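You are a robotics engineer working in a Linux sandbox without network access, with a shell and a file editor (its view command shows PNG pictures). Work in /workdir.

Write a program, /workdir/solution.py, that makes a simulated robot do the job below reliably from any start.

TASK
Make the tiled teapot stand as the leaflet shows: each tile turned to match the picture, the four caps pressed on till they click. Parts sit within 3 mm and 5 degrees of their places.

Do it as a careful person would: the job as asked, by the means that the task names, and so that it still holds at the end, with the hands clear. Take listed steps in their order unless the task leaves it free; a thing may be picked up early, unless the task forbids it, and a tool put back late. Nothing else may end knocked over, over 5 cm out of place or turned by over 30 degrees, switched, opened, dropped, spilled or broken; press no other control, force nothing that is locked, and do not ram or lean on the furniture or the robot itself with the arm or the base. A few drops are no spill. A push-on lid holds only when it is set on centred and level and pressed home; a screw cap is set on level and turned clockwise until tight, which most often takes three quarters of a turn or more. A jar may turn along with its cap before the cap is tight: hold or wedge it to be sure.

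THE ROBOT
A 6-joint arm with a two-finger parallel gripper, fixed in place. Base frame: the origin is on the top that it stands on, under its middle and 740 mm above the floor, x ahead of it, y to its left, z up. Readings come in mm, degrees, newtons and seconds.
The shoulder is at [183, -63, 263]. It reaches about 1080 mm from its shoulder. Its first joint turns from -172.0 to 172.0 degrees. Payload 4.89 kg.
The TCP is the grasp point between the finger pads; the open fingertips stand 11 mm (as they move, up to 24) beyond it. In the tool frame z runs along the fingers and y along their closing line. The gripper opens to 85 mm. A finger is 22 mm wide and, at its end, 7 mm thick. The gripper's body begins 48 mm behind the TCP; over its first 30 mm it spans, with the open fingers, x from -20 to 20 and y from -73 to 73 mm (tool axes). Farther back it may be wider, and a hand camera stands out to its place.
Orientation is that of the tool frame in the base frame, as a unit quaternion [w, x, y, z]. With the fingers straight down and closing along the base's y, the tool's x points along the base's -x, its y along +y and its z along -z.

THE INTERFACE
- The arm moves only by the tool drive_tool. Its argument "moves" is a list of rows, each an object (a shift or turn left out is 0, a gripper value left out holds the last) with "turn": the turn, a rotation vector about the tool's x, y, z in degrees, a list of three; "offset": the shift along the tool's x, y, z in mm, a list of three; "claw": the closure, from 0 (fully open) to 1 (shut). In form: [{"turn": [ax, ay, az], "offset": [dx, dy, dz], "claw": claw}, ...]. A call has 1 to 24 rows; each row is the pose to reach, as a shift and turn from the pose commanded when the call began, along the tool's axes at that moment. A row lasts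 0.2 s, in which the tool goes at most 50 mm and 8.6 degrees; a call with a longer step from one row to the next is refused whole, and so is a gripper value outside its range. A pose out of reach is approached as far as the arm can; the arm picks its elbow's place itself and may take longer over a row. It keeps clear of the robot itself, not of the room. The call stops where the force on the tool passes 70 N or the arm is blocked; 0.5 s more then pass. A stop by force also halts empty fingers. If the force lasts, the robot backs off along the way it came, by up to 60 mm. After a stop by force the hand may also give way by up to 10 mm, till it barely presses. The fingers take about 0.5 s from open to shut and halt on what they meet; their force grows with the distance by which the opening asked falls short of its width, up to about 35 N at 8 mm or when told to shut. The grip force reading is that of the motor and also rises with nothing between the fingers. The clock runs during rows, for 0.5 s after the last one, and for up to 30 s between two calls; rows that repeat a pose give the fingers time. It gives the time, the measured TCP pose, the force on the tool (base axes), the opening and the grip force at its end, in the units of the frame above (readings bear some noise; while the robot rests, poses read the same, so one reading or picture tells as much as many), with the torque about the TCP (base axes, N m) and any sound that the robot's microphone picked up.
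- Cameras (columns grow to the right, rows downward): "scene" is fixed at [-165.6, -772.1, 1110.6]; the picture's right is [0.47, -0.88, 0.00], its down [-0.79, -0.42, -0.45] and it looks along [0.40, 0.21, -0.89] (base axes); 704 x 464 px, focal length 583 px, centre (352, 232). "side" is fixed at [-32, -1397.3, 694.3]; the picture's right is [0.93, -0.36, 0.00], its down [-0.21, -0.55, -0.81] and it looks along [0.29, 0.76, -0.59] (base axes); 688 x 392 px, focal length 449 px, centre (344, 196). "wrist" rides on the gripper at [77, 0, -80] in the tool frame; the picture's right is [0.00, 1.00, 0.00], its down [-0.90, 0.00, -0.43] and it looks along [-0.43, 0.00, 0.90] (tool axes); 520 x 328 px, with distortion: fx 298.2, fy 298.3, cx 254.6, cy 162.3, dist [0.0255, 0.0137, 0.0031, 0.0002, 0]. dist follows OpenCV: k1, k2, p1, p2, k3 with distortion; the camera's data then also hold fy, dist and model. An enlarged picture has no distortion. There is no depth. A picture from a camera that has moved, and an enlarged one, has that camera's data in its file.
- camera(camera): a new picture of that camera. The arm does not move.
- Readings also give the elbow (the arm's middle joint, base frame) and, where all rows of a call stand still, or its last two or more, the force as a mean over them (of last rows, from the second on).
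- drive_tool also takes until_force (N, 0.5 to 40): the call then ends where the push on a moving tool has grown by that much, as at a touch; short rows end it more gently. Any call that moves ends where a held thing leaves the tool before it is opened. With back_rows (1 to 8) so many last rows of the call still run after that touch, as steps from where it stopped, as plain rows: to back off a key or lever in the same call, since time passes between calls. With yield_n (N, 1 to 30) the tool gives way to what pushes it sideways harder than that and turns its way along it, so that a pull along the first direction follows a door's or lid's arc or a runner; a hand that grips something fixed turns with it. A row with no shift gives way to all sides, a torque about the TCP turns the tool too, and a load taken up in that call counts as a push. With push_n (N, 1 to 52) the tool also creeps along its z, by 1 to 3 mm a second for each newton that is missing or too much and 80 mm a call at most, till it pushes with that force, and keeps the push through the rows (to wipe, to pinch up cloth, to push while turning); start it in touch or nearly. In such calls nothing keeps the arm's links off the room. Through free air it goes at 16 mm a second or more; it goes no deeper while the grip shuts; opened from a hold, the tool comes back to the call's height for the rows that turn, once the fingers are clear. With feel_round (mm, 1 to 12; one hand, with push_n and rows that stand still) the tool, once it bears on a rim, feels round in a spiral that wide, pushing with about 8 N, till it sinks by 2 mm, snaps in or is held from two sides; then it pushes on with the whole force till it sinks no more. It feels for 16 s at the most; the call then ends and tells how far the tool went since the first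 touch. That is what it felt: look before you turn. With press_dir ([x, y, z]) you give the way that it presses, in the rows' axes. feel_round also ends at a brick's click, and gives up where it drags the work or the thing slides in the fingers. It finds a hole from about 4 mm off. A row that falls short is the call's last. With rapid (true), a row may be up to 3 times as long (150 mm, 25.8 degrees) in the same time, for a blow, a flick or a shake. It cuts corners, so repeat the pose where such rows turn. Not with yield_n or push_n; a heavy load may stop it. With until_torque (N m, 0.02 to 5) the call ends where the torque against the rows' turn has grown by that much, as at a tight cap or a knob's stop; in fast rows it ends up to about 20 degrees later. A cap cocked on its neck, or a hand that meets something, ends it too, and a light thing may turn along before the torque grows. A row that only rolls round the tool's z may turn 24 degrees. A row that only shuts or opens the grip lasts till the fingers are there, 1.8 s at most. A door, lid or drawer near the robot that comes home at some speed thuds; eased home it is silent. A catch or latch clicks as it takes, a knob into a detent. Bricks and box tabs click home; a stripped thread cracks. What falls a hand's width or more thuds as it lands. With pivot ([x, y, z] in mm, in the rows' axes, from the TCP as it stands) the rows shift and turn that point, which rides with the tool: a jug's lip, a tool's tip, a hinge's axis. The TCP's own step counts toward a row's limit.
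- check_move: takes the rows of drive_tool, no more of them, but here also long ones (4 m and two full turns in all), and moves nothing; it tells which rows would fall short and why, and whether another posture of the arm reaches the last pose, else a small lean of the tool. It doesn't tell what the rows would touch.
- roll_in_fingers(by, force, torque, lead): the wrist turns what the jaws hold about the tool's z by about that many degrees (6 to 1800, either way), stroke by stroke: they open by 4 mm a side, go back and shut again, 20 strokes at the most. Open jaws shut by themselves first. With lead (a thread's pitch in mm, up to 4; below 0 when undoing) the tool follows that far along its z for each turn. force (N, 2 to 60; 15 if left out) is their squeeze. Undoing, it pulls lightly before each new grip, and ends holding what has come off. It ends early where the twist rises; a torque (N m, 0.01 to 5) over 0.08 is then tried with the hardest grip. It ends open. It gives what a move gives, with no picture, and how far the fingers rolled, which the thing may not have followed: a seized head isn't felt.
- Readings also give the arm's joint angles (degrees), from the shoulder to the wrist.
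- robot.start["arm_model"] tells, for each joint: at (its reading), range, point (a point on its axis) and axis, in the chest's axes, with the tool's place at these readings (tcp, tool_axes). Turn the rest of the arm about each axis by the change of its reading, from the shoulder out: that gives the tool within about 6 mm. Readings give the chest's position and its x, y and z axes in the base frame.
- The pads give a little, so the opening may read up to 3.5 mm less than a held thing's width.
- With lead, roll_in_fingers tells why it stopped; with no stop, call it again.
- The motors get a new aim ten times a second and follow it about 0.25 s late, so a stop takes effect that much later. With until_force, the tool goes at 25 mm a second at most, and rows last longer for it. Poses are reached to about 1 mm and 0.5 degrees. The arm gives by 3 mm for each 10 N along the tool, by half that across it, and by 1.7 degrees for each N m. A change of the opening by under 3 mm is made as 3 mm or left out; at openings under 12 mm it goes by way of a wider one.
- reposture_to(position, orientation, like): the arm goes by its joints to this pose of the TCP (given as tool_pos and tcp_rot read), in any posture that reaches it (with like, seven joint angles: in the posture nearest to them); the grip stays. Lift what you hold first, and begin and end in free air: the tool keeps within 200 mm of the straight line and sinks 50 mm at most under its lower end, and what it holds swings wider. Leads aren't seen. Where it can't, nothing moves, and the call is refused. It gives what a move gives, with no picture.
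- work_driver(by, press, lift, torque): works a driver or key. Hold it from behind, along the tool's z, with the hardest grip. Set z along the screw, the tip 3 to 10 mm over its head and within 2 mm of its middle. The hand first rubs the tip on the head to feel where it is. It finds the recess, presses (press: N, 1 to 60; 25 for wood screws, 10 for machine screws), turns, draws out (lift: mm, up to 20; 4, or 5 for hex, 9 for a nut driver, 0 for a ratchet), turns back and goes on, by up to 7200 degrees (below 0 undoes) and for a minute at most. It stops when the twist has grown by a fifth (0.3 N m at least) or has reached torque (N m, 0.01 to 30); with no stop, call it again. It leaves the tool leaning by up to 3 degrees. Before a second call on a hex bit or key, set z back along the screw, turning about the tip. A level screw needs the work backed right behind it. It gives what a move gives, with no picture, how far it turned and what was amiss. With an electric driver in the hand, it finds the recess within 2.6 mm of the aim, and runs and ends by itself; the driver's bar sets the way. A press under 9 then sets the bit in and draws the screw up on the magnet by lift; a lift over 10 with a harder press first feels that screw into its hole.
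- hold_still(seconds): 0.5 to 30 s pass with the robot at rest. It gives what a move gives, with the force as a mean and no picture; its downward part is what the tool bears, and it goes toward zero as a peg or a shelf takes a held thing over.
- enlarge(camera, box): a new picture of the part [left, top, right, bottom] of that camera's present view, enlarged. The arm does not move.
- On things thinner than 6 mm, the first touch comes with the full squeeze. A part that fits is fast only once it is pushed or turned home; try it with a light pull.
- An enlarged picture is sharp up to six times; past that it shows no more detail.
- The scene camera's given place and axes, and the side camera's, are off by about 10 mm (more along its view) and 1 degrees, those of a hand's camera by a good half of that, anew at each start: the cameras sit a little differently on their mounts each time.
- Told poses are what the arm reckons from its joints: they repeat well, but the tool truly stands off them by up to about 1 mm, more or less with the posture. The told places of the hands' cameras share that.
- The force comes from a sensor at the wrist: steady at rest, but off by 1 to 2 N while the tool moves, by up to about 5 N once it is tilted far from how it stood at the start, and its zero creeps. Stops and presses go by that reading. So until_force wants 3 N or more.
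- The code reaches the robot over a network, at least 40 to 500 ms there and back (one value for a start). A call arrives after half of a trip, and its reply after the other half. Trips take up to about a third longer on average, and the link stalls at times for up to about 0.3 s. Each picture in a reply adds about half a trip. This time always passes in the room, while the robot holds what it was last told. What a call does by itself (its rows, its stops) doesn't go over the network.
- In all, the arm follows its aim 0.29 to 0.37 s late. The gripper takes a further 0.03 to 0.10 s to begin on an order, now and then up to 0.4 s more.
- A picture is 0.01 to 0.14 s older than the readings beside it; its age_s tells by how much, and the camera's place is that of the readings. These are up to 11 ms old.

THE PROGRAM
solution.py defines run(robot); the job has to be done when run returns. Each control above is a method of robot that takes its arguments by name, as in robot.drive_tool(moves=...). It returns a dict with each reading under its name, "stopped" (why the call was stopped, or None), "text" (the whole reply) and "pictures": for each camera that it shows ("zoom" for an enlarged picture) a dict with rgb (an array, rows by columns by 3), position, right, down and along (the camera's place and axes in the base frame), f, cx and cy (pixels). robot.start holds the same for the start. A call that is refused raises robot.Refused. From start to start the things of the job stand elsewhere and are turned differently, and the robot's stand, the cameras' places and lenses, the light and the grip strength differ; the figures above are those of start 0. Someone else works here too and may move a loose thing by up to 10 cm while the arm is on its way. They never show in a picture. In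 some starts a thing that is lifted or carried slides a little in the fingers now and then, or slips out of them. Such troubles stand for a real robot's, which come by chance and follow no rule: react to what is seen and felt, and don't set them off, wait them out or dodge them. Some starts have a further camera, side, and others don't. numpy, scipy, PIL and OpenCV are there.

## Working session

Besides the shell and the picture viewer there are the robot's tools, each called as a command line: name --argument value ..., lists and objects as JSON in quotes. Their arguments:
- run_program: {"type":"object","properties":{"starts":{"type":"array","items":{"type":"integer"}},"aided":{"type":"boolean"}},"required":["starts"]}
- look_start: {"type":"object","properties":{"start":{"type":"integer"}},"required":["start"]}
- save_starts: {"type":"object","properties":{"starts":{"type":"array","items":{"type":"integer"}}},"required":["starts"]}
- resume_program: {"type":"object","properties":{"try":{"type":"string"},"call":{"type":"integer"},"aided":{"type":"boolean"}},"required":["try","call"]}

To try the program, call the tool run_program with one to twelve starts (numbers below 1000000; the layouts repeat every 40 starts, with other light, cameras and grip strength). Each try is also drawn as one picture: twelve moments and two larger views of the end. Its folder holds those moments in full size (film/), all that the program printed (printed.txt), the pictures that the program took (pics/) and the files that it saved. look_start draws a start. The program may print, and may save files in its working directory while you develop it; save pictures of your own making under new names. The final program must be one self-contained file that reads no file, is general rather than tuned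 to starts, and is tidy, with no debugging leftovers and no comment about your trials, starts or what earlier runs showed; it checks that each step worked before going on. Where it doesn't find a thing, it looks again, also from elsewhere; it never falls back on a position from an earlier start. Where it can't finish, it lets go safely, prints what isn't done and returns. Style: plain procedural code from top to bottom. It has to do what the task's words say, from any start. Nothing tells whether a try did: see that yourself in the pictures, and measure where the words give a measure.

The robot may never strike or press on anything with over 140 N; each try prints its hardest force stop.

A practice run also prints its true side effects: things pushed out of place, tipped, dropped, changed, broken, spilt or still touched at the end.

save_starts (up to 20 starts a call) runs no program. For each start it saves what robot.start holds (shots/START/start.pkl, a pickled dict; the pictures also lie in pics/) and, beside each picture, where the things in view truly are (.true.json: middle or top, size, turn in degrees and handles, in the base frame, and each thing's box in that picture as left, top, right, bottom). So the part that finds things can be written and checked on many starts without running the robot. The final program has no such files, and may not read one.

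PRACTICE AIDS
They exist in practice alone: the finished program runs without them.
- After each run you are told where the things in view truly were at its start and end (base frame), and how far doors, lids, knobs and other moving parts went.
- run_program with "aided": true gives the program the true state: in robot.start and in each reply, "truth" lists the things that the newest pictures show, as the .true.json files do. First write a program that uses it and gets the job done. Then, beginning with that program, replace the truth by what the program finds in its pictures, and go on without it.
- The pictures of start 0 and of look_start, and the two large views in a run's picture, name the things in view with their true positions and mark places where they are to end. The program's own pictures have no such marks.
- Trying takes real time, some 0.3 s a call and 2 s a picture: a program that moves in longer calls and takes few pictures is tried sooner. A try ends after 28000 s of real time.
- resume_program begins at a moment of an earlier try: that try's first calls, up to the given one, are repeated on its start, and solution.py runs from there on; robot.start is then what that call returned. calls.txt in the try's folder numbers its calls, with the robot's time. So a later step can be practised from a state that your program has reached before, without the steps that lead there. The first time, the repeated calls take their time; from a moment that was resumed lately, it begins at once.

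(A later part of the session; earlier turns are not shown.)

```bash
cd /workdir && cat src/6_handle.py
```

```text
# ---------------------------------------------------------------- picking up and setting down

def lying_frame(kind, T):
    """The frame of a loose part that has the most upright of its axes for z."""
    if kind == "cap":
        T = pose(*T[:3, 3], rz=bearing(T[:2, 2])) @ pose(ry=tilt(T))
        turns = [pose(ry=angle) for angle in (0, -90, 180)]
    else:
        turns = [pose(rx=angle) for angle in (0, 90, 180, 270)]
    frame = min((T @ turn for turn in turns), key=tilt)
    return pose(*T[:3, 3], rz=heading(frame)) if tilt(frame) < (8 if kind == "cap" else 2) else frame


def grasp_pose(place, T, frame, pitch):
    """The tool pose that grips a part at T across the y axis of a frame on it, and the width."""
    kind = place.kind
    half = np.abs((inv(frame) @ T)[:3, :3]).round() @ half_size(kind)
    if kind == "cap":
        half = np.where(np.abs((inv(frame) @ T)[:3, 2]) > 0.7, CAP_HALF, half_size(kind)[0])
    # A rail is held by its top alone, unless it can go straight in as a lower one.
    below = 6 - half[2] if kind == "rail" and tilt(T) + tilt(place.pose) > 45 else half[2] - 2
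    slope = np.radians(abs(pitch))
    aside = 11 * np.cos(slope)
    if kind == "cap" and pitch:
        aside = min(aside, (below * np.cos(slope) - 1) / np.sin(slope))
    low_corner = np.array([-11 * np.sign(pitch), 0, tip_reach(2 * half[1])])
    # A rail is held so far off its middle that the camera sees one of its ends.
    along = 93 - (arm.camera_mount @ arm.camera_fix)[0, 3] if kind == "rail" else 0
    grasp = frame @ pose(along - aside * np.sign(pitch), 0, -below, rx=180) @ pose(ry=pitch) @ pose(*-low_corner)
    too_low = max(0, 1.5 - fingertips(grasp, 2 * half[1])[:, 2].min())
    return pose(*frame[:3, 2] * too_low / frame[2, 2]) @ grasp, 2 * half[1]


def fingertips(T, width):
    """The outer corners of the fingertips, opened a little from this width."""
    return apply(T, box_corners((-11, -width / 2 - 10, tip_reach(width)), (11, width / 2 + 10, tip_reach(width))))


def clutter_map(kind, T, view):
    """Where a view shows edges of things other than the part at T.

    Round a part on the bare table, all that is not table stands higher, and counts much more.
    """
    scale = project(view, T[:3, 3])[1]
    shades = cv2.GaussianBlur(np.log(view.rgb + 15), (0, 0), 0.6 * scale)
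    steepness = length(np.dstack(np.gradient(shades, axis=(0, 1)))) * scale
    higher = (shades[..., 1] - shades[..., 0] < table_greenness() - 0.15) & (T[2, 3] < 11)
    bare = SimpleNamespace(**{**vars(view), "clear": view.clear.copy()})
    for corner in box_corners((-1.5, -1.5, 0), (1.5, 1.5, 0)):
        hide(bare, shell(kind, T) + corner)
    return np.float32((steepness > 0.13) + 7 * higher) * bare.clear


def under_fingers(frame, width):
    """Points in the plane of a frame on which the fingers come down to grip something this wide."""
    across = width / 2 + np.arange(1, 14)
    return apply(frame, np.dstack(np.meshgrid(np.arange(-13, 14), np.r_[across, -across], 0)))


def clutter(frame, width, views, maps):
    """How cluttered the ground under the open fingers is."""
    ground = under_fingers(frame, width)
    return np.mean([sample(one, project(view, ground)[0]) for view, one in zip(views, maps)])


def seats(place, grip, width):
    """The poses in the base's frame in which a part that is held like this can be put in."""
    # With the camera over the stand, a cap is seen against the table, not against the wood.
    yaw = bearing((room.base - room.base @ place.pose)[:2, 3]) if place.kind == "cap" else present_yaw()
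    found = []
    for turn in range(0, 360, place.symmetry):
        seat = place.pose @ pose(rz=turn)
        T = pose(*place.entry) @ seat @ inv(grip)
        if tilt(T) > 155 and (place.closing is None or abs(T[place.closing, 1]) > 0.9):
            found.append((abs(wrap(yaw_and_lean(room.base @ T)[0] - yaw)), turn, seat, room.base @ T))
    for _, _, seat, T in sorted(found):
        if all(can_be_at(T @ pose(rz=turn), width + 10) for turn in (-3, 3)):
            yield seat


def on_the_stand(points):
    """Whether any of the points lies in a pin or in a part that is fitted."""
    points = apply(inv(room.base), points)
    return bool(((length(np.abs(points[..., :2]) - PIN_AT) < 5) & (points[..., 2] < 37)).any()) or any(
        box_distance(apply(inv(place.seen), points), -half_size(place.kind), half_size(place.kind)).min() < 0.5
        for place in room.places if place.seen is not None)


def likeness(kind, A, B):
    """From 0 to 1, how nearly the fingers come down on the same ground at two poses of their tips."""
    between = inv(A) @ B
    return np.exp(-length(between[:2, 3] / (8 if kind == "cap" else 20, 3.5))) * (abs(between[1, 1]) > 0.9)


def grasp_plans(place, T, views):
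    """Ways to grip a part, the best first: the tool pose, the width, how the tool has to stand
    to set the part down, and whether the grip lets it go straight to its place."""
    kind, frame = place.kind, lying_frame(place.kind, T)
    maps = [clutter_map(kind, T, view) for view in views]
    turn_over = upset(T, place) > 50
    on_side = abs(tilt(T) - 90) < 45
    # Close to the robot's shoulder, a part can be put in only with the tool leaning away from it.
    lean = 10 * np.ceil(max(0, 197 - reach_of(apply(room.base, place.pose[:3, 3] + place.entry))) / 38)
    turns = range(0, 360, (90 if on_side else 15) if kind == "cap" else 180 if kind == "rail" or on_side else 90)
    shifts = {"rail": (0, 25, -25, 50), "cap": (0, 6, -6, 12, -12)}.get(kind, (0, 12, -12, 24, -24))
    # A part is turned over by leaning the hand one way to pick it up and another to set it down.
    flips = {"rail": [(0, pose(rx=50)), (0, pose(rx=-50))], "cap": [(50, pose(ry=-33))]}.get(kind, [(50, pose(ry=-47))])
    plans = []
    for turn, shift, aside in product(turns, shifts, (0, 3.2, -3.2)):
        turned = frame @ pose(rz=turn) @ pose(shift, aside)
        grasp, width = grasp_pose(place, T, turned, 0)
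        cost = 200 * clutter(turned, width, views, maps) + 10 * (inv(turned) @ grasp)[2, 3]
        tips = grasp @ pose(z=tip_reach(width))
        cost += 300 * on_the_stand(under_fingers(tips, width))
        cost += 200 * sum(likeness(kind, tips, bad) for bad in room.bad_grips)
        cost += abs(wrap(heading(turned) - present_yaw())) / 40 + 8 * abs(aside) + (30 + abs(shift) if shift else 0)
        for pitch in (0,) if shift else (0, 10, -10, 20, -20, 30, -30, 40, 50):
            grasp, width = grasp_pose(place, T, turned, pitch)
            tight = max(0, 15 - hand_room(grasp, width + 9))
            plans.append((cost + tight + abs(pitch) + 100, grasp, width, pose(ry=pitch), False))
            if not turn_over and abs(pitch) == lean and not shift:
                plans.append((cost + tight, grasp, width, pose(ry=pitch), True))
            for stance in (stance for first, stance in flips if turn_over and pitch == first):
                if upset(pose(rx=180) @ stance @ inv(grasp) @ T, place) < upset(T, place) - 30:
                    plans.append((cost + tight, grasp, width, stance, False))
    for cost, grasp, width, stance, direct in sorted(plans, key=lambda plan: plan[0]):
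        if hand_height(grasp) > 2 and can_be_at(grasp, width + 9):
            seat = next(seats(place, inv(grasp) @ T, width), None)
            if not direct or (seat is not None and best_posture(grasp)[1] == arm.side):
                log("plan cost", cost, "yaw", yaw_and_lean(grasp)[0], "lean", 180 - tilt(grasp), "stance", numbers(stance)[3:], direct, "room", hand_room(grasp, width + 9))  # DEV
                yield grasp, width, stance, direct


def hold(width):
    """Drives the fingers to this opening and waits for them."""
    move(arm.aim, width=width)


def sits_in_fingers():
    """Measures how the part sits in the fingers. False if it is gone, or has slid beyond telling.

    One picture gives a tile's whole pose, but that of a plain part only while it stays as it was gripped.
    """
    DEV.tag = "held"  # DEV
    held = arm.held
    slack = {"rail": (4, 0.1, 0.1, 0.1, 0.6, 0.1), "cap": (2, 2, 0.1, 0.5, 0.5, 0)}.get(held.kind, (6, 6, 6, 9, 9, 9))
    view = take_view(shell(held.kind, arm.tool @ held.grip), 10, of_held=True)
    expected = arm.tool @ held.grip
    for reach in (2.5, 6, 12) if held.kind in TILES else (2.5,):
        T, quality = measure(held.kind, expected, [view], reach, slack)
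        log("held", numbers(inv(arm.tool) @ T @ inv(expected) @ arm.tool)[3:], (inv(arm.tool) @ T)[:3, 3] - held.grip[:3, 3], "at", (inv(arm.tool) @ T)[:3, 3], "q", quality, "w", arm.width, dev_truth(held.kind, T)); dev_mark(held.kind, T)  # DEV
        stayed = shifted(held.kind, T, expected) < (4 if not held.direct else 1.6 if held.kind == "cap" else 2.6)
        if (stayed and quality > 0.5) or (held.kind in TILES and quality > 0.7):
            held.grip = inv(arm.tool) @ T
            return True
    return False


def check_grip():
    """Makes sure how the part sits in the fingers.

    A tile may mirror a lamp and a cap may not show against the wood, so the hand is turned or shifted if need be.
    """
    if sits_in_fingers():
        return
    here = arm.aim
    others = [here @ (pose(rz=60 * way) if arm.held.kind in TILES else pose(y=30 * way)) for way in (1, -1)]
    if not (any(travel(T) and sits_in_fingers() for T in others) and travel(here)):
        raise Trouble(f"the {arm.held.kind} has slid in the fingers")


def rake_in(T):
    """Draws the nearer end of a rail at T, which lies crosswise and too far out, towards the robot."""
    point = min(apply(T, [(-70, 0, 0), (70, 0, 0)]), key=reach_of)
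    way = unit(np.cross(T[:3, 0], UP))
    way *= np.sign(way @ to_easy_reach(point))
    for yaw in yaws_near(bearing(-way), 15)[:5]:
        start = downward(point - 34 * way + 2 * UP, yaw, 30 * np.cross(UP, way)) @ pose(z=-tip_reach(0))
        end = pose(*70 * way) @ start
        if travel(above(start, 35), 0, [start, end]):
            if feel_towards(start, step=3) < 1:
                feel_towards(end, 8, 4)
            move(pose(*40 * UP - 5 * way) @ arm.aim, step=15)
            return


def pick_up(place, T, views):
    """Picks up the part at T; if possible so that it can go straight to its place."""
    kind, up = place.kind, lying_frame(place.kind, T)[:3, 2]
    for grasp, width, stance, direct in grasp_plans(place, T, views):
        if abs(arm.width - width - 9) > 1:
            hold(width + 9)
        if travel(above(grasp, 45, up), None, [grasp]):
            break
    else:
        if kind == "rail" and reach_of(T[:3, 3]) > 850:
            rake_in(T)
        raise Trouble(f"the {kind} is out of the hand's reach")
    room.bad_grips.append(grasp @ pose(z=tip_reach(width)))     # till it has proved good

    DEV.tag = "pregrasp"  # DEV
    now, quality = measure(kind, T, [take_view(shell(kind, T), 10)], 3, (2, 2, 0.5, 0.3, 0.3, 1))
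    log("pregrasp", numbers(inv(T) @ now), quality); dev_mark(kind, now)  # DEV
    if quality < (0.35 if kind in TILES else 0.5) or apart(now, T) > 2.5:
        raise Trouble(f"the {kind} is no longer where it was seen")
    grasp = pose(*(now - T)[:2, 3]) @ grasp
    move(above(grasp, 18, up), step=15)
    if feel_towards(grasp, step=3) > 1:
        move(above(grasp, 30, up), step=15)
        raise Trouble(f"the fingers met something on their way round the {kind}")

    hold(max(0, width - 14))
    log("gripped", arm.width, "of", width, "force", arm.force, numbers(inv(grasp) @ arm.tool))  # DEV
    if not -4.5 < arm.width - width < 2:
        hold(width + 9)
        raise Trouble(f"the fingers missed the {kind}")
    grip = inv(arm.tool) @ now
    arm.held = SimpleNamespace(kind=kind, width=width, grasp=grasp, stance=stance, grip=pose(y=-grip[1, 3]) @ grip,
                               direct=direct and wrist_side() == arm.side)
    if feel_towards(above(grasp, 40), 10, 4) or not (kind in TILES or sits_in_fingers()):
        feel_towards(grasp, 4, 4)
        release()
        raise Trouble(f"the {kind} did not come up cleanly")
    room.bad_grips.pop()
    room.hints = [hint for hint in room.hints if not covers(kind, T, hint.pose[:3, 3], 8)]


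def release():
    """Opens the fingers just enough and draws them away."""
    held, arm.held = arm.held, None
    hold(held.width + 6)
    move(arm.aim @ pose(z=-30), step=10)


def tipping_stroke(held, T):
    """The stroke from T on in which a rail or tile is let go of that has to tip over; else nothing.

    The hand cannot lean far enough for that, so it draws the part over its lower edge.
    """
    flat_rail = held.kind == "rail" and abs(held.grip[2, 2]) > 0.9
    if tilt(T) > 140 or not (flat_rail or held.kind == "face-down tile"):
        return []
    return line(T, pose(*2 * UP - 90 * unit(T[:3, 2] * (1, 1, 0))) @ T, 31)


def resting_pose(held, middle, yaw):
    """The tool pose with this yaw that sets a held part down at a spot."""
    T = downward(middle, yaw) @ held.stance
    T = pose(*middle - (T @ held.grip)[:3, 3]) @ T
    return pose(z=-np.r_[shell(held.kind, T @ held.grip), fingertips(T, held.width)][:, 2].min()) @ T


def has_room(held, T, taken):
    """Whether the hand at T and the part that it holds keep clear of what lies at these places."""
    for P in (T, *tipping_stroke(held, T)):
        middles, radii = hand_balls(P, held.width)
        if (hand_height(P) < -20 or hand_room(P, held.width) < 20
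                or (length(taken[:, None] + 12 * UP - middles) < radii + 20).any()):
            return False
    return not covers(held.kind, lying_frame(held.kind, T @ held.grip), taken, 36).any()


def resting_poses(held):
    """Tool poses that set a held part down on the bare table; the last one puts it back where it lay."""
    for middle, taken in free_spots():
        poses = [resting_pose(held, middle, yaw) for yaw in yaws_near(present_yaw(), 15)]
        poses = [T for T in poses if has_room(held, T, taken)]
        if poses:
            taken = taken_now(middle, 125 if held.kind == "rail" else 60)
            yield from (T for T in poses if has_room(held, T, taken))
    yield held.grasp


def set_down():
    """Sets the held part down, to be picked up anew."""
    held = arm.held
    T = next((T for T in resting_poses(held) if travel(pose(z=30) @ T, None, [T, *tipping_stroke(held, T)])), None)
    if T is None:
        raise Trouble(f"there is nowhere to set the {held.kind} down")
    feel_towards(pose(z=-6) @ T, 5, 3)
    log("set down", arm.tool[2, 3] - T[2, 3], numbers(arm.tool @ held.grip)[:3], tilt(arm.tool @ held.grip))  # DEV
    for kind in (held.kind, *TILES) if held.kind == "face-down tile" else (held.kind,):
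        add_hint(kind, at_height(arm.tool @ held.grip, 8), 1.5)
    room.used_spots.append((T @ held.grip)[:3, 3])
    stroke = tipping_stroke(held, arm.aim)
    if stroke:
        arm.held = None
        drive(stroke, held.width + 6, from_row=1)
    else:
        release()


def has_dropped_in(place, T):
    """Whether a rail or cap at T is down in this place, where it cannot be gripped anew."""
    T = at_height(T, max(T[2, 3], place.pose[2, 3]))
    return place.kind not in TILES and any(shifted(place.kind, T @ pose(rz=turn), room.base @ place.pose) < 3
                                           for turn in range(0, 360, place.symmetry))


def fetch(place):
    """Gets a part for a place into the hand, by way of the bare table if it lies badly.

    Returns False if the place turns out to have its part already.
    """
    for _ in range(6):
        if found := find_part(place):
            if has_dropped_in(place, found[0]):
                return False
            pick_up(place, *found)
        elif place.kind in TILES and (found := find_part(room.turned_up)):
            pick_up(room.turned_up, *found)
        else:
            raise Trouble(f"no {place.kind} is to be found")
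        if arm.held.direct:
            return True
        set_down()
    raise Trouble(f"no {place.kind} could be turned the right way up")


# ---------------------------------------------------------------- putting parts in

def check_base():
    """Looks whether the base still stands where it did, and measures it anew if not."""
    T, quality = measure("base", room.base, corner_views(square_yaw()), 3, (2, 2, 0, 0, 0, 1))
    log("base check", numbers(inv(room.base) @ T)[[0, 1, 5]], quality); dev_mark("base", T)  # DEV
    if quality < 0.5 or shifted("base", T, room.base) > 1.2:
        measure_base(12 if quality < 0.5 else 4)


def take_side(place):
    """Puts the wrist beyond the tool for a place near the robot, for which the elbow would have to fold up far.

    Folded up, the arm also bounces when it presses a cap. Its small errors change with the side,
    so the base is then measured anew.
    """
    near = 375 if place.kind == "cap" else 295 + half_size(place.kind)[0]
    side = 1 if reach_of(apply(room.base, place.pose[:3, 3])) > near else -1
    if side != arm.side:
        arm.side = side
        measure_base(4)


def line_up(goal, lift):
    """Holds the part this high over its goal, approaching anew if the arm lands badly."""
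    grip = arm.held.grip
    T = pose(z=lift) @ goal @ inv(grip)
    ends = np.outer((-1, 1), half_size(arm.held.kind) * (1, 1, 0))
    for attempt in range(3):
        move(pose(2, 2, 3) @ T @ pose(rz=1.2 + 0.1 * attempt), T, T)
        off = (apply(arm.tool @ grip, ends) - apply(goal, ends))[:, :2]
        if length(off).max() < 0.65:
            break
    log("lined up", attempt, off.ravel())  # DEV


def lower(place, goal):
    """Lowers the held part towards its goal, feeling round for the pins if it bears on them.

    Returns whether it has gone in. One that has slid onto a pin is not pulled off again.
    """
    def height():
        return (arm.tool @ arm.held.grip - goal)[2, 3]

    line_up(goal, place.lift)
    feel_towards(pose(z=-place.lift - (0 if place.entry[2] else 2.5)) @ arm.aim)
    log("lowered", numbers(inv(goal) @ arm.tool @ arm.held.grip), "F", arm.force, arm.reply["wrist_torque"])  # DEV
    gone_in = place.lift - 8.5 if place.kind == "rail" else 4.5
    for width in () if place.kind in TILES else (1.5, 3):
        if height() > gone_in:
            push_down(8, feel_round=width)
            log("felt round", numbers(inv(goal) @ arm.tool @ arm.held.grip), "F", arm.force, arm.reply["wrist_torque"])  # DEV
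    if height() < -1:
        move(pose(z=-height()) @ arm.aim)
    return height() < gone_in and apart(arm.tool @ arm.held.grip, goal) < 6


def slot_middle(place):
    """How far the middle of the gap that a tile goes into lies off its place, along y."""
    sides = [other.seen[1, 3] + np.sign(place.pose[1, 3] - other.pose[1, 3]) * half_size(other.kind)[1]
             for other in room.places if other.seen is not None
             and 1 < abs(other.pose[1, 3] - place.pose[1, 3]) < 50
             and abs(other.pose[0, 3] - place.pose[0, 3]) < half_size(other.kind)[0]]
    return np.mean(sides) - place.pose[1, 3] if place.kind in TILES and len(sides) == 2 else 0.0


def put_in(place):
    """Lowers the held part into its place and lets go of it there."""
    check_base()
    for attempt, dy in enumerate((0, 0.6, -0.6, 0, 1.1, -1.1) if place.kind in TILES else (0, 0, 0, 0)):
        if attempt == 3:
            measure_base(3)
        for seat in seats(place, arm.held.grip, arm.held.width):
            home = room.base @ pose(y=dy + slot_middle(place)) @ seat
            goal = pose(*room.base[:3, :3] @ place.entry) @ home
            T = goal @ inv(arm.held.grip)
            if travel(pose(z=40) @ T, None, [T]):
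                break
        else:
            raise Trouble(f"the arm cannot bring the {place.kind} to its place like this")
        check_grip()
        if lower(place, goal):
            if place.kind == "border tile" and place.entry[0]:
                move(pose(z=1) @ arm.aim)
                feel_towards(pose(*(home - goal)[:2, 3]) @ arm.aim)
            if place.entry[2]:      # pushed outward on its pins, an upper rail drops past the lower ones' shoulders
                move(pose(*0.8 * unit((home - room.base)[:2, 3])) @ arm.aim)
                log("pushed out", arm.force)  # DEV
            release()
            return
        move(pose(z=12) @ arm.aim, step=6)
    raise Trouble(f"the {place.kind} does not go into its place")


def fingertips_to(point, yaws):
    """Brings the shut fingertips to a point in the base's frame, as upright as the arm can."""
    point = apply(room.base, point)
    axes = np.cross(UP, [unit(to_easy_reach(point)), -room.leaflet[:3, 0]])
    yaws = sorted(heading(room.base) + np.array(yaws), key=lambda yaw: abs(wrap(yaw - present_yaw())))
    for lean, axis, skew, yaw in product((0, 4, 8, 13, 19), axes, (0, 10, -10), yaws):
        T = downward(point + 0.14 * lean * UP, yaw + skew, lean * axis) @ pose(z=-tip_reach(0))
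        if travel(T, 0, [pose(z=-20) @ T]):
            return
    raise Trouble("the fingertips cannot get to the stand")


def measure_placed(place, views):
    """The pose in the base's frame at which the views show the part in a place, or None."""
    slack = (5, 5, 0.2, 1, 1, 4) if place.kind in TILES else (0.3, 0.1, 0.1, 0, 0, 0.05)
    guesses = [room.base @ pose(x) @ place.pose for x in np.unique(np.linspace(0, place.entry[0], 3))]
    T, quality = max((measure(place.kind, T, views, 4, slack) for T in guesses), key=lambda fit: fit[1])
    log("placed", place.kind, (inv(room.base) @ T - place.pose)[:3, 3], numbers(inv(room.base @ place.pose) @ T)[3:], "q", quality); dev_mark(place.kind, T)  # DEV
    return inv(room.base) @ T if quality > (0.6 if place.kind in TILES else 0.45) else None


def look_at_placed(place):
    """Looks closely at the tile or rail in a place. Returns its pose in the base's frame, or None."""
    DEV.tag = "placed"  # DEV
    home = room.base @ place.pose
    yaw = present_yaw() if place.kind in TILES else bearing((home - room.base)[:2, 3])
    for turn in (0, 50, -50):
        if look_at(home[:3, 3], 190, yaws_near(yaw + turn)):
            view = take_view(shell(place.kind, home), 18)
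            seen = measure_placed(place, [view if place.kind in TILES else without_fitted(view)])
            if seen is not None:
                return seen
    return None


def sticks_out(place, seen):
    """The directions in which a tile is in the way of an upper rail or a tile that is still to come."""
    ways = []
    for other in room.places if place.kind in TILES else ():
        x, y = (other.pose - place.pose)[:2, 3].round()
        rail, tile = other.kind == "rail" and 0 < abs(x) < 50, x == 0 and abs(y) == TILE_PITCH
        if other.seen is None and (rail or tile):
            way = np.sign((x, 0, 0) if rail else (0, y, 0))
            if ((shell(place.kind, seen) - place.pose[:3, 3]) @ way).max() > (24.7 if rail else 25):
                ways.append(way)
    return ways


def sits_well(place, seen):
    """Whether a part seen like this is near enough to its place and leaves room for its neighbours."""
    if seen is None or sticks_out(place, seen):
        return False
    off = numbers(inv(place.pose) @ seen)
    return length(off[:3]) < 2.4 and length(off[3:]) < 4


def nudge(start, way, distance, force):
    """Lowers the shut fingertips to a point in the base's frame, and pushes sideways from there."""
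    fingertips_to(start + 19 * UP, bearing(way) + np.array([0, 180]))
    if feel_towards(pose(z=-19) @ arm.aim, step=4) > 2:
        raise Trouble("the fingertips met something on the stand")
    way = room.base[:3, :3] @ way
    feel_towards(pose(*distance * way) @ arm.aim, force, force / 3)
    log("pushed", distance, arm.force, (inv(room.base) @ arm.tool)[:3, 3])  # DEV
    move(pose(*-4 * way) @ arm.aim, pose(*25 * UP - 4 * way) @ arm.aim)


def draw_base_out():
    """Draws the base outward by its farthest pin if the nearest one is too close to the robot for the hand."""
    near, _, _, far = sorted((place for place in room.places if place.kind == "cap"),
                             key=lambda place: reach_of(apply(room.base, place.pose[:3, 3])))
    lack, way = 175 - reach_of(apply(room.base, near.pose[:3, 3])), unit((far.pose - near.pose)[:3, 3])
    if lack > 25:
        take_side(far)
        nudge(far.pose[:3, 3] - (FINGER_HALF + 11) * way - 5 * UP, way, 8 + min(lack, 45), 20)
        raise Trouble("the base stood too close to the robot, and has to be found anew")


def push_tile_in(place, seen, extra):
    """Pushes a tile, from the side on which it sticks out, up to its place."""
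    out = sticks_out(place, seen)[0]
    start = seen[:3, 3] * (1, 1, 0) + (TILE_HALF + FINGER_HALF + 3) * out + (BASE_TOP + 5) * UP
    nudge(start, -out, (seen - place.pose)[:3, 3] @ out + 2.8 + extra, 8)


def press_rail(place):
    """Presses a rail down, end by end, till both ends are felt to be at their height.

    An end that bears on a shoulder of its joint is pushed outward and rubbed lengthwise, by turns.
    """
    heights, out = [np.inf], unit(place.pose[:3, 3] * (1, 1, 0))
    for vigour, end in product((0, 1.3, 0, 2.2, 0, 2.2, 0), (-1, 1)):
        point = apply(place.pose, (55 * end, 0, 0))
        fingertips_to(point + 36 * UP, heading(place.pose) + np.array([0, 180]))
        heights.append(feel_towards(pose(z=-36) @ arm.aim, 10, 3) - half_size("rail")[2])
        log("rail top", tip_height(), heights[-1], arm.force)  # DEV
        if heights[-1] > 3 and vigour:
            way = -2.75 * end * (room.base @ place.pose)[:3, 0] - 4 * UP
            move(pose(z=-3 * vigour) @ arm.aim, pose(*vigour * way) @ arm.aim, step=1)
            log("rubbed", tip_height(), arm.force)  # DEV
        move(pose(z=25) @ arm.aim)
        if heights[-1] > 3 and not vigour:
            nudge(point - (FINGER_HALF + 13) * out + 8 * UP, out, 7, 3)
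        if np.abs(heights[-2:]).max() < 1.6:
            return
    raise Trouble("the rail does not lie flat in its place")


def press_cap(place):
    """Presses a cap down on its pin, harder and harder, till it has clicked."""
    for _ in range(2):
        fingertips_to(place.pose[:3, 3] + 22 * UP, range(0, 360, 45))
        if not 3.8 < feel_towards(pose(z=-22) @ arm.aim, 4) < 12:
            raise Trouble("the cap is not felt on its pin")
        log("cap top", tip_height(), arm.force)  # DEV
        for force in (30, 42, 52):
            push_down(force)
            log("pressed", force, tip_height(), arm.force)  # DEV
            if arm.clicks:
                break
        move(pose(z=45) @ arm.aim, step=10)
        if arm.clicks:
            return
    raise Trouble("the cap does not click")


def settle(place):
    """Brings the part that is in a place fully home, and makes sure that it is."""
    place.seen = None
    add_hint(place.kind, room.base @ place.pose, 3)
    if place.kind == "cap":
        press_cap(place)
    if place.kind == "rail":
        press_rail(place)
        check_base()
    for attempt in range(5):
        seen = place.pose if place.kind == "cap" else look_at_placed(place)
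        if sits_well(place, seen):
            place.seen = seen
            room.hints = [hint for hint in room.hints if apart(hint.pose, room.base @ seen) > 10]
            return
        if seen is None or not sticks_out(place, seen):
            break
        push_tile_in(place, seen, 0.3 * attempt)
    raise Trouble(f"the {place.kind} does not sit in its place")


def review(littered):
    """Looks over the tiles, and settles any that has shifted. On a littered stand one may be hidden."""
    DEV.tag = "review"  # DEV
    check_base()
    views = [take_view(shell("base", room.base)) for yaw in square_yaw() + np.array([0, 180])
             if look_at(apply(room.base, 27 * UP), 250, yaws_near(yaw))]
    for place in (place for place in room.places if place.kind in TILES):
        seen = measure_placed(place, views)
        if sits_well(place, seen):
            place.seen = seen
        elif place.seen is not None and (seen is not None or not littered):
            settle(place)
```

```bash
cd /workdir && cat src/7_main.py
```

```text
# ---------------------------------------------------------------- the job

def new_place(kind, T, symmetry, lift, closing=None, entry=(0, 0, 0)):
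    """A part's place in the base's frame, with where the part has been seen once it is fitted.

    A part is let go of at its place plus entry, after coming straight down by lift.
    closing is the axis along which there is room for the fingers.
    """
    return SimpleNamespace(kind=kind, pose=T, symmetry=symmetry, lift=lift, closing=closing,
                           entry=np.array(entry, float), seen=None)


def leaflet_places():
    """The parts' places in the leaflet's order."""
    rail_z, tile_z, cap_z = BASE_TOP + 7, BASE_TOP + TILE_THICK / 2, BASE_TOP + 14 + CAP_HALF
    for y in (-PIN_AT, PIN_AT):
        yield new_place("rail", pose(0, y, rail_z), 180, 27)
    yield new_place("flower tile", pose(z=tile_z), 90, 18)
    for turn, out in ((90, 0), (270, 0), (0, 1), (180, -1)):
        yield new_place("border tile", pose(rz=turn) @ pose(TILE_PITCH, 0, tile_z), 360, 18, abs(out), (3 * out, 0, 0))
    for turn, out in ((0, 1), (90, -1), (180, -1), (270, 1)):
        corner = pose(rz=turn) @ pose(TILE_PITCH, TILE_PITCH, tile_z)
        yield new_place("corner tile", corner, 360, 18, 0, (18 * out, 0, 0))
    for x in (-PIN_AT, PIN_AT):
        yield new_place("rail", pose(x, 0, rail_z, rz=90) @ pose(rx=180), 180, 14, entry=(0, 0, 6.5))
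    for turn in range(0, 360, 90):
        yield new_place("cap", pose(rz=turn) @ pose(PIN_AT, PIN_AT, cap_z), 15, 15.5)


def begin(robot):
    """Takes in the first readings. The scene camera is aimed at the middle of the work area."""
    start = robot.start
    arm.robot, arm.chest, arm.held = robot, start["chest position"], None
    arm.model = {name: np.array(value, float) for name, value in start["arm_model"].items()}
    arm.hub, arm.side, arm.clicks, arm.adrift = arm.model["point"][0][:2], 1, 0, False
    note(start)
    arm.aim, arm.camera_fix = arm.tool, np.eye(4)
    arm.lens = as_view(start["pictures"]["wrist"])
    arm.camera_mount, arm.pictures = inv(arm.tool) @ arm.lens.told, 1
    eye, along = (np.array(start["pictures"]["scene"][key]) for key in ("position", "along"))
    room.middle = eye - along * eye[2] / along[2]
    room.leaflet, room.base, room.known, room.surveys = None, None, False, 0
    room.hints, room.bad_grips, room.used_spots = [], [], []
    room.places = list(leaflet_places())
    room.turned_up = new_place("face-down tile", pose(rx=180), 90, 0)      # how a tile on its face has to end


def let_go():
    """Ends a step that went wrong with an empty hand."""
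    if arm.held:
        note(arm.robot.hold_still(seconds=1))
        if arm.width > arm.held.width - 5:
            set_down()
        else:
            add_hint(arm.held.kind, at_height(arm.tool @ arm.held.grip, 10), 3)
            arm.held = None


def next_place():
    return next((place for place in room.places if place.seen is None), None)


def next_step(failures):
    """Does the next thing that the leaflet asks for. Returns False when nothing is left."""
    let_go()
    if not room.known:
        views = survey()
        find_base_and_leaflet(views)
        calibrate()
        room.leaflet = measure("leaflet", room.leaflet, views, 16, LEVEL, fine=8)[0]
        draw_base_out()
        gather_hints(views)
        room.known = True
    place = next_place()
    log("=====", place and place.kind, place and place.pose[:2, 3], dev_state())  # DEV
    if failures > 1 or place is None or place.entry[2]:     # the tiles have to be right before an upper rail goes on
        review(littered=failures > 0 and place is not None)
        place = next_place()
    if place is not None:
        take_side(place)
        if fetch(place):
            put_in(place)
        settle(place)
        arm.clicks, room.bad_grips, room.used_spots = 0, [], []
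    return place is not None


def withdraw(start):
    """Takes the empty hand well clear of the stand."""
    try:
        let_go()
        if not travel(start, OPEN):
            look_at(room.middle, 430, yaws_near(present_yaw()))
    except (Trouble, arm.robot.Refused) as trouble:
        print(f"Not done: taking the hand away, as {trouble}.")


def run(robot):
    """Works through the leaflet. A step that fails is begun anew from what can be seen."""
    robot = DevRobot(robot)  # DEV
    begin(robot)
    start, failures, busy = arm.tool, 0, True
    dev_begin(robot)  # DEV
    while busy and failures < 14 and room.surveys < 12:
        try:
            busy, failures = next_step(failures), 0
        except (Trouble, robot.Refused) as trouble:
            failures += 1
            print(f"A step failed: {trouble}.")
            log("TROUBLE", trouble)  # DEV
        finally:  # DEV
            dev_save()  # DEV
    withdraw(start)
    missing = [place.kind for place in room.places if place.seen is None]
    print("Not done: " + ", ".join(missing or ["the last check"]) if busy else "The stand is finished.")
```

```bash
cd /workdir && cat src/1_motion.py
```

```text
"""Assembles the tiled teapot stand in the leaflet's order.

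The two lower rails go onto the base's pins, then come the nine tiles, the two upper
rails and the four caps. Each part is found and measured with the hand camera, turned
over on the bare table if need be, lowered into its place by touch, and checked there:
a tile by sight, a rail by touch and sight, a cap by its click.

Lengths are in mm and angles in degrees. A pose is a 4 x 4 matrix, in the robot's
base frame unless it is said to be in another one.
"""
import re
from functools import lru_cache
from itertools import product, takewhile
from types import SimpleNamespace

import cv2
import numpy as np
from scipy.ndimage import gaussian_filter1d
from scipy.spatial.transform import Rotation

OPEN = 85.0                # the gripper's widest opening
FINGER_HALF = 11.0         # half a finger's width
TRAVEL_Z = 90.0            # height of the TCP at which a held part clears the stand
SURVEY_Z = 330.0           # height of the TCP at which the hand clears the leaflet
POST = (-110.0, -135.0)    # where the mast on the robot's pedestal stands
COLUMN = 72.0              # the radius of the robot's foot
BASE_TOP, BOARD_TOP = 14.0, 9.0
PIN_AT, TILE_PITCH = 82.0, 48.0
LEAFLET_LEAN = 30.0
UP = np.array([0.0, 0.0, 1.0])

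arm = SimpleNamespace()    # the robot, its last readings and its calibration
room = SimpleNamespace()   # what has been seen on the table


class Trouble(Exception):
    """A step did not work out."""


# ---------------------------------------------------------------- geometry

def pose(x=0.0, y=0.0, z=0.0, rx=0.0, ry=0.0, rz=0.0):
    """The pose with this shift and this rotation vector."""
    T = np.eye(4)
    T[:3, :3] = cv2.Rodrigues(np.radians([float(rx), float(ry), float(rz)]))[0]
    T[:3, 3] = x, y, z
    return T


def numbers(T):
    """The shift and rotation vector of a pose."""
    return np.r_[T[:3, 3], Rotation.from_matrix(T[:3, :3]).as_rotvec(degrees=True)]


def inv(T):
    return np.linalg.inv(T)


def apply(T, points):
    return np.asarray(points, float) @ T[:3, :3].T + T[:3, 3]


def length(v):
    return np.linalg.norm(v, axis=-1)


def unit(v):
    return v / (length(v)[..., None] + 1e-12)


def wrap(angle, period=360.0):
    return (angle + period / 2) % period - period / 2


def bearing(v):
    return np.degrees(np.arctan2(v[1], v[0]))


def heading(T):
    """Where the x axis of a pose points, seen from above."""
    return bearing(T[:2, 0])


def tilt(T):
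    """The angle between the z axis of a pose and straight up."""
    return np.degrees(np.arccos(np.clip(T[2, 2], -1, 1)))


def apart(A, B):
    """The distance between two poses, seen from above."""
    return length(A[:2, 3] - B[:2, 3])


def downward(place, yaw, lean=(0, 0, 0)):
    """The tool pose with the fingers down and the camera towards yaw, then leant over."""
    return pose(*place, *lean) @ pose(rz=yaw) @ pose(rx=180)


def yaw_and_lean(T):
    """The yaw and lean with which downward gives a tool pose."""
    lean = unit(np.cross(T[:3, 2], UP)) * (180 - tilt(T))
    return heading(pose(0, 0, 0, *-lean) @ T), lean


def at_height(T, z):
    return pose(z=z - T[2, 3]) @ T


def box_corners(low, high):
    return np.array(list(product(*zip(low, high))), float)


def box_distance(points, low, high):
    """How far points lie outside a box; below zero inside it."""
    beyond = np.maximum(np.subtract(low, points), np.subtract(points, high))
    return length(np.maximum(beyond, 0)) + np.minimum(beyond.max(-1), 0)


# ---------------------------------------------------------------- the arm's shape

def tip_reach(width):
    """How far the fingertips stand beyond the TCP at this opening."""
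    return np.sqrt(57.15 ** 2 - (width / 2 - 5.7) ** 2) - 32.95


def arm_frames(angles):
    """A point on each joint's axis, the axes and the tool pose at these joint angles."""
    model = arm.model
    T, points, axes = pose(*arm.chest), [], []
    for point, axis, turn in zip(model["point"], model["axis"], angles - model["at"]):
        points.append(apply(T, point))
        axes.append(T[:3, :3] @ axis)
        step = pose(0, 0, 0, *(axis * turn))
        step[:3, 3] = point - step[:3, :3] @ point
        T = T @ step
    tool = pose(*model["tcp"])
    tool[:3, :3] = model["tool_axes"].T
    return np.array(points), np.array(axes), T @ tool


def solve_joints(T, angles):
    """Joint angles near the given ones that reach T, with the joints' places and axes; or None."""
    for _ in range(25):
        points, axes, tool = arm_frames(angles)
        turn = cv2.Rodrigues(T[:3, :3] @ tool[:3, :3].T)[0].ravel()
        miss = np.r_[T[:3, 3] - tool[:3, 3], 200 * turn]
        if length(miss) < 0.3:
            return angles, points, axes
        J = np.c_[np.cross(axes, tool[:3, 3] - points), 200 * axes].T
        step = np.degrees(J.T @ np.linalg.solve(J @ J.T + 4 * np.eye(6), miss))
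        angles = angles + step * min(1, 20 / np.abs(step).max())
    return None


def obstacle_distance(points):
    """How far points are from the leaflet's stand and from the robot's pedestal."""
    distance = box_distance(points, (-165, -190, 55), (165, 105, 100))
    if room.leaflet is None:
        return distance
    sheet = box_distance(apply(inv(room.leaflet @ pose(ry=LEAFLET_LEAN)), points), (0, -213, -10), (20, 213, 303))
    prop = box_distance(apply(inv(room.leaflet), points), (100, -213, -10), (195, 213, 150))
    return np.minimum(distance, np.minimum(sheet, prop))


def hand_balls(T, width):
    """The middles and radii of balls that cover the hand; the first six are the fingers."""
    side = width / 2
    balls = [(0, s * y, z, r) for y, z, r in
             ((side + 3, 12, 11), (side + 6, -10, 14), (side + 12, -35, 20), (44, -66, 22)) for s in (-1, 1)]
    balls = np.array(balls + [(0, 0, -90, 38), (0, 0, -125, 42), (0, 0, -180, 50),
                              (0, 0, -242, 60), (82, 0, -91, 30)], float)
    return apply(T, balls[:, :3]), balls[:, 3]


def hand_room(T, width):
    """The least gap between the hand, with its camera and what it holds, and the obstacles."""
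    middles, radii = hand_balls(T, width)
    gap = (np.minimum(obstacle_distance(middles), reach_of(middles) - COLUMN) - radii).min()
    if arm.held:
        half = half_size(arm.held.kind)
        edges = np.linspace(*np.split(box_corners(-half, half), 2), 9)
        gap = min(gap, obstacle_distance(apply(T @ arm.held.grip, edges)).min())
    return gap


def hand_height(T):
    """How far the hand's body and camera are above the stand or any part that may lie there."""
    middles, radii = hand_balls(T, 0)
    over_stand = length(middles[:, :2] - room.middle[:2]) < 135 + radii
    return (middles[:, 2] - radii - np.where(over_stand, 41, 23))[6:].min()


def reach_of(places):
    """How far places are from the arm's first joint, seen from above."""
    return length(places[..., :2] - arm.hub)


def to_easy_reach(places):
    """The level way from places to the ring round the robot where the arm works best."""
    out = (places - np.r_[arm.hub, 0]) * (1, 1, 0)
    return (500 + 70 * arm.side) * unit(out) - out


def arm_room(path, angles):
    """The least gap that the arm's links keep on a path from these joint angles.

    What a joint has left of its range, and what the elbow lacks of being folded or straight, counts as a gap too.
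    """
    least, (low, high) = np.inf, arm.model["range"].T
    for T in path:
        solved = solve_joints(T, angles)
        if solved is None or least < -15:
            return -np.inf
        angles, points, axes = solved
        shoulder, elbow, wrist1, wrist2 = points[2:6]
        thick = np.r_[np.linspace(shoulder, elbow + 131 * axes[1], 10), [elbow + 20 * axes[1], elbow + 75 * axes[1]]]
        thin = np.r_[np.linspace(elbow, wrist1, 16), np.linspace(wrist1 - 20 * axes[1], wrist2, 5)]
        least = min(least, obstacle_distance(thick).min() - 62, obstacle_distance(thin).min() - 44,
                    thin[:, 2].min() - 85, length(thin[:, :2] - POST).min() - 130,
                    length(apply(T, (0, 0, -230)) - shoulder) - 128, 7 * (158.7 - angles[3]), 4 * (angles[3] - 4),
                    5 * np.minimum(angles - low, high - angles)[low < high].min())
    return least


def wrist_side():
    """1 if the forearm ends on the robot's side of the tool, -1 if it ends beyond it."""
    return int(np.sign(arm.angles[5]))


def usual_angles(T, side):
    """Rough joint angles that reach T with the elbow up and the wrist on this side."""
    out = apply(T, (0, 0, -242))[:2] - arm.hub
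    first = bearing(out) - np.degrees(np.arcsin(min(1, 134 / length(out))))
    raised = np.degrees(np.arcsin(np.clip((length(out) - 20 - 100 * side) / 817, 0.2, 0.95)))
    half_turn = 90 + 90 * side
    return np.array([first, raised, 0, 180 - 2 * raised, half_turn - raised, 90 * side,
                     wrap(first - yaw_and_lean(T)[0] + half_turn)])


def best_posture(*path):
    """The gap that the links keep on a path, and the wrist's side for it.

    The wrist changes sides only with an empty hand, and all work at a place is done from one side.
    """
    at_stand = length(path[-1][:2, 3] - room.middle[:2]) < 130 and path[-1][2, 3] < 200
    for side in [wrist_side()] if arm.held else [arm.side] if at_stand else sorted({arm.side, 1}):
        gap = arm_room(path, usual_angles(path[0], side))
        if gap > 8:
            break
    return gap, side


def can_be_at(T, width):
    return hand_room(T, width) > 3 and best_posture(T)[0] > 12


def above(T, height, up=UP):
    """The tool pose this far above T; aslant where the arm's reach or an overhang asks for it."""
    out, along = unit(to_easy_reach(T[:3, 3])), unit(np.cross(T[:3, 1], UP))
    slants = [*np.outer((0, 0.15, 0.3), out), *np.outer((0.6, 1.2, 2, 3), along * np.sign(along @ out))]
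    poses = [pose(*height * (up + slant)) @ T for slant in slants]
    need = min(8, hand_room(T, arm.width) - 1)
    free = [P for P in poses if all(hand_room(between, arm.width) > need for between in line(T, P, 12))] or poses
    return next((P for P in free[:3] if best_posture(P)[0] > 14), free[0])


# ---------------------------------------------------------------- moving

def line(A, B, step=45.0, turn=8.0):
    """Poses from A (left out) to B, at most one row apart."""
    way = numbers(inv(A) @ B)
    count = int(max(1, np.ceil(length(way[:3]) / step), np.ceil(length(way[3:]) / turn)))
    return [A @ pose(*(way * (k + 1) / count)) for k in range(count)]


def sweep(A, B, spin, curved, detour, timing):
    """Poses from A to B, straight or curved round the robot, while the hand spins."""
    a, b = complex(*(A[:2, 3] - arm.hub)), complex(*(B[:2, 3] - arm.hub))
    (yaw, lean_a), (_, lean_b) = yaw_and_lean(A), yaw_and_lean(B)
    t = np.linspace(0, 1, 600)
    track = a + (b - a) * t
    if curved:
        track = np.interp(t, (0, 1), np.abs([a, b])) * np.exp(1j * np.interp(t, (0, 1), np.angle([a, b])))
    place = np.c_[arm.hub[0] + track.real, arm.hub[1] + track.imag, np.interp(t, (0, 1), (A[2, 3], B[2, 3]))]
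    place += np.outer(np.interp(t, (0, 0.25, 0.75, 1), (0, 1, 1, 0)), detour)
    turned = spin * np.interp(t, timing, (0, 1))
    effort = np.maximum(length(np.diff(place, axis=0)) / 38,
                        (np.abs(np.diff(turned)) + np.diff(t) * length(lean_b - lean_a)) / 7)
    effort = np.r_[0, np.cumsum(effort + 1e-6)]
    picks = np.searchsorted(effort, np.linspace(0, effort[-1], int(effort[-1]) + 2)[1:-1])
    return [downward(place[k], yaw + turned[k], lean_a + (lean_b - lean_a) * t[k]) for k in picks] + [B]


def rows_for(path):
    """The rows for a path, with turns that run on past half a circle."""
    rows, turn = [], np.zeros(3)
    for T in path:
        way = numbers(inv(arm.aim) @ T)
        turn = way[3:] - 360 * unit(way[3:]) * (length(way[3:] - turn) > 180)
        rows.append({"offset": way[:3].tolist(), "turn": turn.tolist()})
    return rows


def robot_objection(path):
    """What the robot has against a path, such as that it would meet itself; or nothing."""
    rows = list(takewhile(lambda row: length(row["turn"]) < 290, rows_for(path)))
    picks = np.unique(np.linspace(len(rows) - 1, 0, min(24, len(rows))).round().astype(int))
    text = arm.robot.check_move(moves=[rows[k] for k in picks])["text"]
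    if "short by" in text: log("check:", path[-1][:3, 3], text[text.index("("):][:90])  # DEV
    return text if "short by" in text else ""


def note(reply):
    """Keeps the readings of a reply."""
    w, x, y, z = reply["tcp_rot"]
    arm.tool = pose(*reply["tool_pos"], *Rotation.from_quat([x, y, z, w]).as_rotvec(degrees=True))
    arm.angles = np.array(reply["joint angles"], float)
    arm.width = reply["grip_width"]
    arm.force = np.array(reply["ft_force"], float)  # DEV
    arm.reply = reply
    arm.clicks += len(re.findall("^heard:.*(snap|click)", reply["text"], re.MULTILINE))
    dev_note(reply)  # DEV


def drive(path, width=None, from_row=0, **options):
    """Runs the tool along a path, with this opening from a row on. Returns False if it was stopped or fell short."""
    for first in range(0, len(path), 24):
        piece = path[first:first + 24]
        rows = rows_for(piece)
        if width is not None:
            rows[from_row]["claw"] = float(np.clip(1 - width / OPEN, 0, 1))
        note(arm.robot.drive_tool(moves=rows, **options))
        if arm.reply["stopped"] or "out of reach" in arm.reply["text"]:
            arm.aim, arm.adrift = arm.tool, True
            return False
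        arm.aim = piece[-1]
    return True


def reposture(T, like=None):
    """Takes the tool by the joints to a pose nearby, in free air. This also gives the robot its aim anew."""
    log("anchor", numbers(inv(T) @ arm.tool))  # DEV
    x, y, z, w = Rotation.from_matrix(T[:3, :3]).as_quat().tolist()
    like = arm.angles if like is None else like
    try:
        note(arm.robot.reposture_to(position=T[:3, 3].tolist(), orientation=[w, x, y, z], like=like.tolist()))
        arm.aim, arm.adrift = T, False
    except arm.robot.Refused:
        log("REPOSTURE refused")  # DEV
        arm.aim = arm.tool
        move(T, T)


def routes(A, B):
    """Paths from A to B that keep the hand off the obstacles, the simplest first."""
    spin = wrap(yaw_and_lean(B)[0] - yaw_and_lean(A)[0])
    back = -room.leaflet[:3, 0] if room.leaflet is not None else np.zeros(3)
    easy = unit(to_easy_reach((A[:3, 3] + B[:3, 3]) / 2))
    need = min(12, hand_room(A, arm.width) - 1, hand_room(B, arm.width) - 1)
    detours = [(0, 0, 0), 50 * (back + UP), 90 * easy + 40 * UP, 130 * UP, 125 * (back + UP),
               130 * easy + 260 * UP, (140, 0, 30)]
    for detour, timing, curved, turn in product(detours, ((0, 1), (0.3, 0.7), (0, 0.4), (0.6, 1)), (True, False),
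                                                (spin, spin - np.copysign(360, spin))):
        path = sweep(A, B, turn, curved, detour, timing)
        if all(hand_room(T, arm.width) > need and hand_height(T) > 10 for T in path):
            yield path


def at_travel_height(T):
    return above(T, max(0, TRAVEL_Z - T[2, 3], 35 - hand_height(T)))


def take_route(T, width, onward, gap):
    """Takes the tool up, over and down to T, on a route that leaves the links about this gap, if there is one."""
    start, end = at_travel_height(arm.aim), at_travel_height(T)
    rise = line(arm.aim, start) if start[2, 3] > arm.aim[2, 3] + 1 else []
    need, asked = min(40, gap, arm_room([arm.aim, *rise], arm.angles)) - 6, 0
    for middle in routes(start, end):
        path = rise + middle + line(end, T, step=25)
        if arm_room([*path, *onward], arm.angles) <= need:
            continue
        objection = robot_objection([*path, *onward])
        if not objection:
            if not drive(path + [T], width) and arm.reply["stopped"]:
                raise Trouble("the arm stopped on its way: " + arm.reply["stopped"])
            arrived = arm.aim is T
            if arrived and (arm.adrift or length((arm.tool - T)[:3, 3]) > 1.8):
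                reposture(T)
            return arrived
        asked += 1
        if "(row 1:" in objection and (rise or asked > 10):
            place = arm.aim[:3, 3]
            reposture(downward(place + 40 * unit(to_easy_reach(place)) + 70 * UP, yaw_and_lean(arm.aim)[0]))
            raise Trouble("the arm was in its own way")
        if asked == (2 if "no clear posture" in objection else 14):
            break
    return False


def swing_wrist(side):
    """Swings the wrist over to a side, at a spot well in front of the leaflet."""
    points = [apply(pose(*arm.hub, rz=turn), (400, 0, 150)) for turn in range(-110, 111, 10)]
    points = [point for point in points if apply(inv(room.leaflet), point)[0] < -300]
    for point in sorted(points, key=lambda point: length(point - room.middle))[:4]:
        yaw = usual_angles(downward(point, 0), side)[0] + 90
        T = downward(point, yaw + 180 * (abs(wrap(yaw - yaw_and_lean(arm.aim)[0])) > 90))
        if take_route(T, None, (), 20):
            reposture(T, usual_angles(T, side))
            log("SWUNG", side, point, arm.angles)  # DEV
            if wrist_side() == side:
                return
    raise Trouble("the wrist cannot be swung over")


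def turn_from_mast():
    """Turns the arm away from the mast, which bars its way outward, if it is drawn in beside it."""
    turn = np.clip(arm.angles[0], -80, 80) - arm.angles[0]
    turned = pose(*arm.hub, rz=turn) @ pose(*-arm.hub) @ at_travel_height(arm.aim)
    return abs(turn) > 10 and reach_of(arm.aim[:3, 3]) < 330 and take_route(turned, None, (), 20)


def travel(T, width=None, onward=()):
    """Takes the tool to T through free air, if there is a way there and on through the onward poses."""
    if hand_room(T, max(arm.width, width or 0)) < 3:
        return False
    end = at_travel_height(T)
    gap, side = best_posture(end, *line(end, T, step=25), *onward)
    if gap > 8 and side != wrist_side():
        swing_wrist(side)
    return gap > 8 and (take_route(T, width, onward, gap) or (turn_from_mast() and take_route(T, width, onward, gap)))


def move(*poses, step=45.0, width=None):
    """Runs the tool straight from pose to pose, over short ways that should be free."""
    path = [T for A, B in zip((arm.aim, *poses), poses) for T in line(A, B, step)]
    if not drive(path, width):
        raise Trouble("the arm did not get there: " + (arm.reply["stopped"] or "out of reach"))


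def feel_towards(T, force=5.0, step=2.0):
    """Moves slowly towards T till the tool touches something. Returns how far it fell short."""
    way, adrift = unit((T - arm.aim)[:3, 3]), arm.adrift
    if drive(line(arm.aim, T, step=step), until_force=force):
        return 0.0
    if "as was asked" not in (arm.reply["stopped"] or ""):
        raise Trouble("the arm did not get there: " + (arm.reply["stopped"] or "out of reach"))
    short = way @ (T - arm.tool)[:3, 3]
    arm.aim, arm.adrift = pose(*-short * way) @ T, adrift
    return short


def push_down(force, **options):
    """Lets the tool push straight down with this force."""
    drive([arm.aim] * 6, push_n=force, press_dir=(-arm.aim[2, :3]).tolist(), **options)
    arm.aim, arm.adrift = arm.tool, True
```

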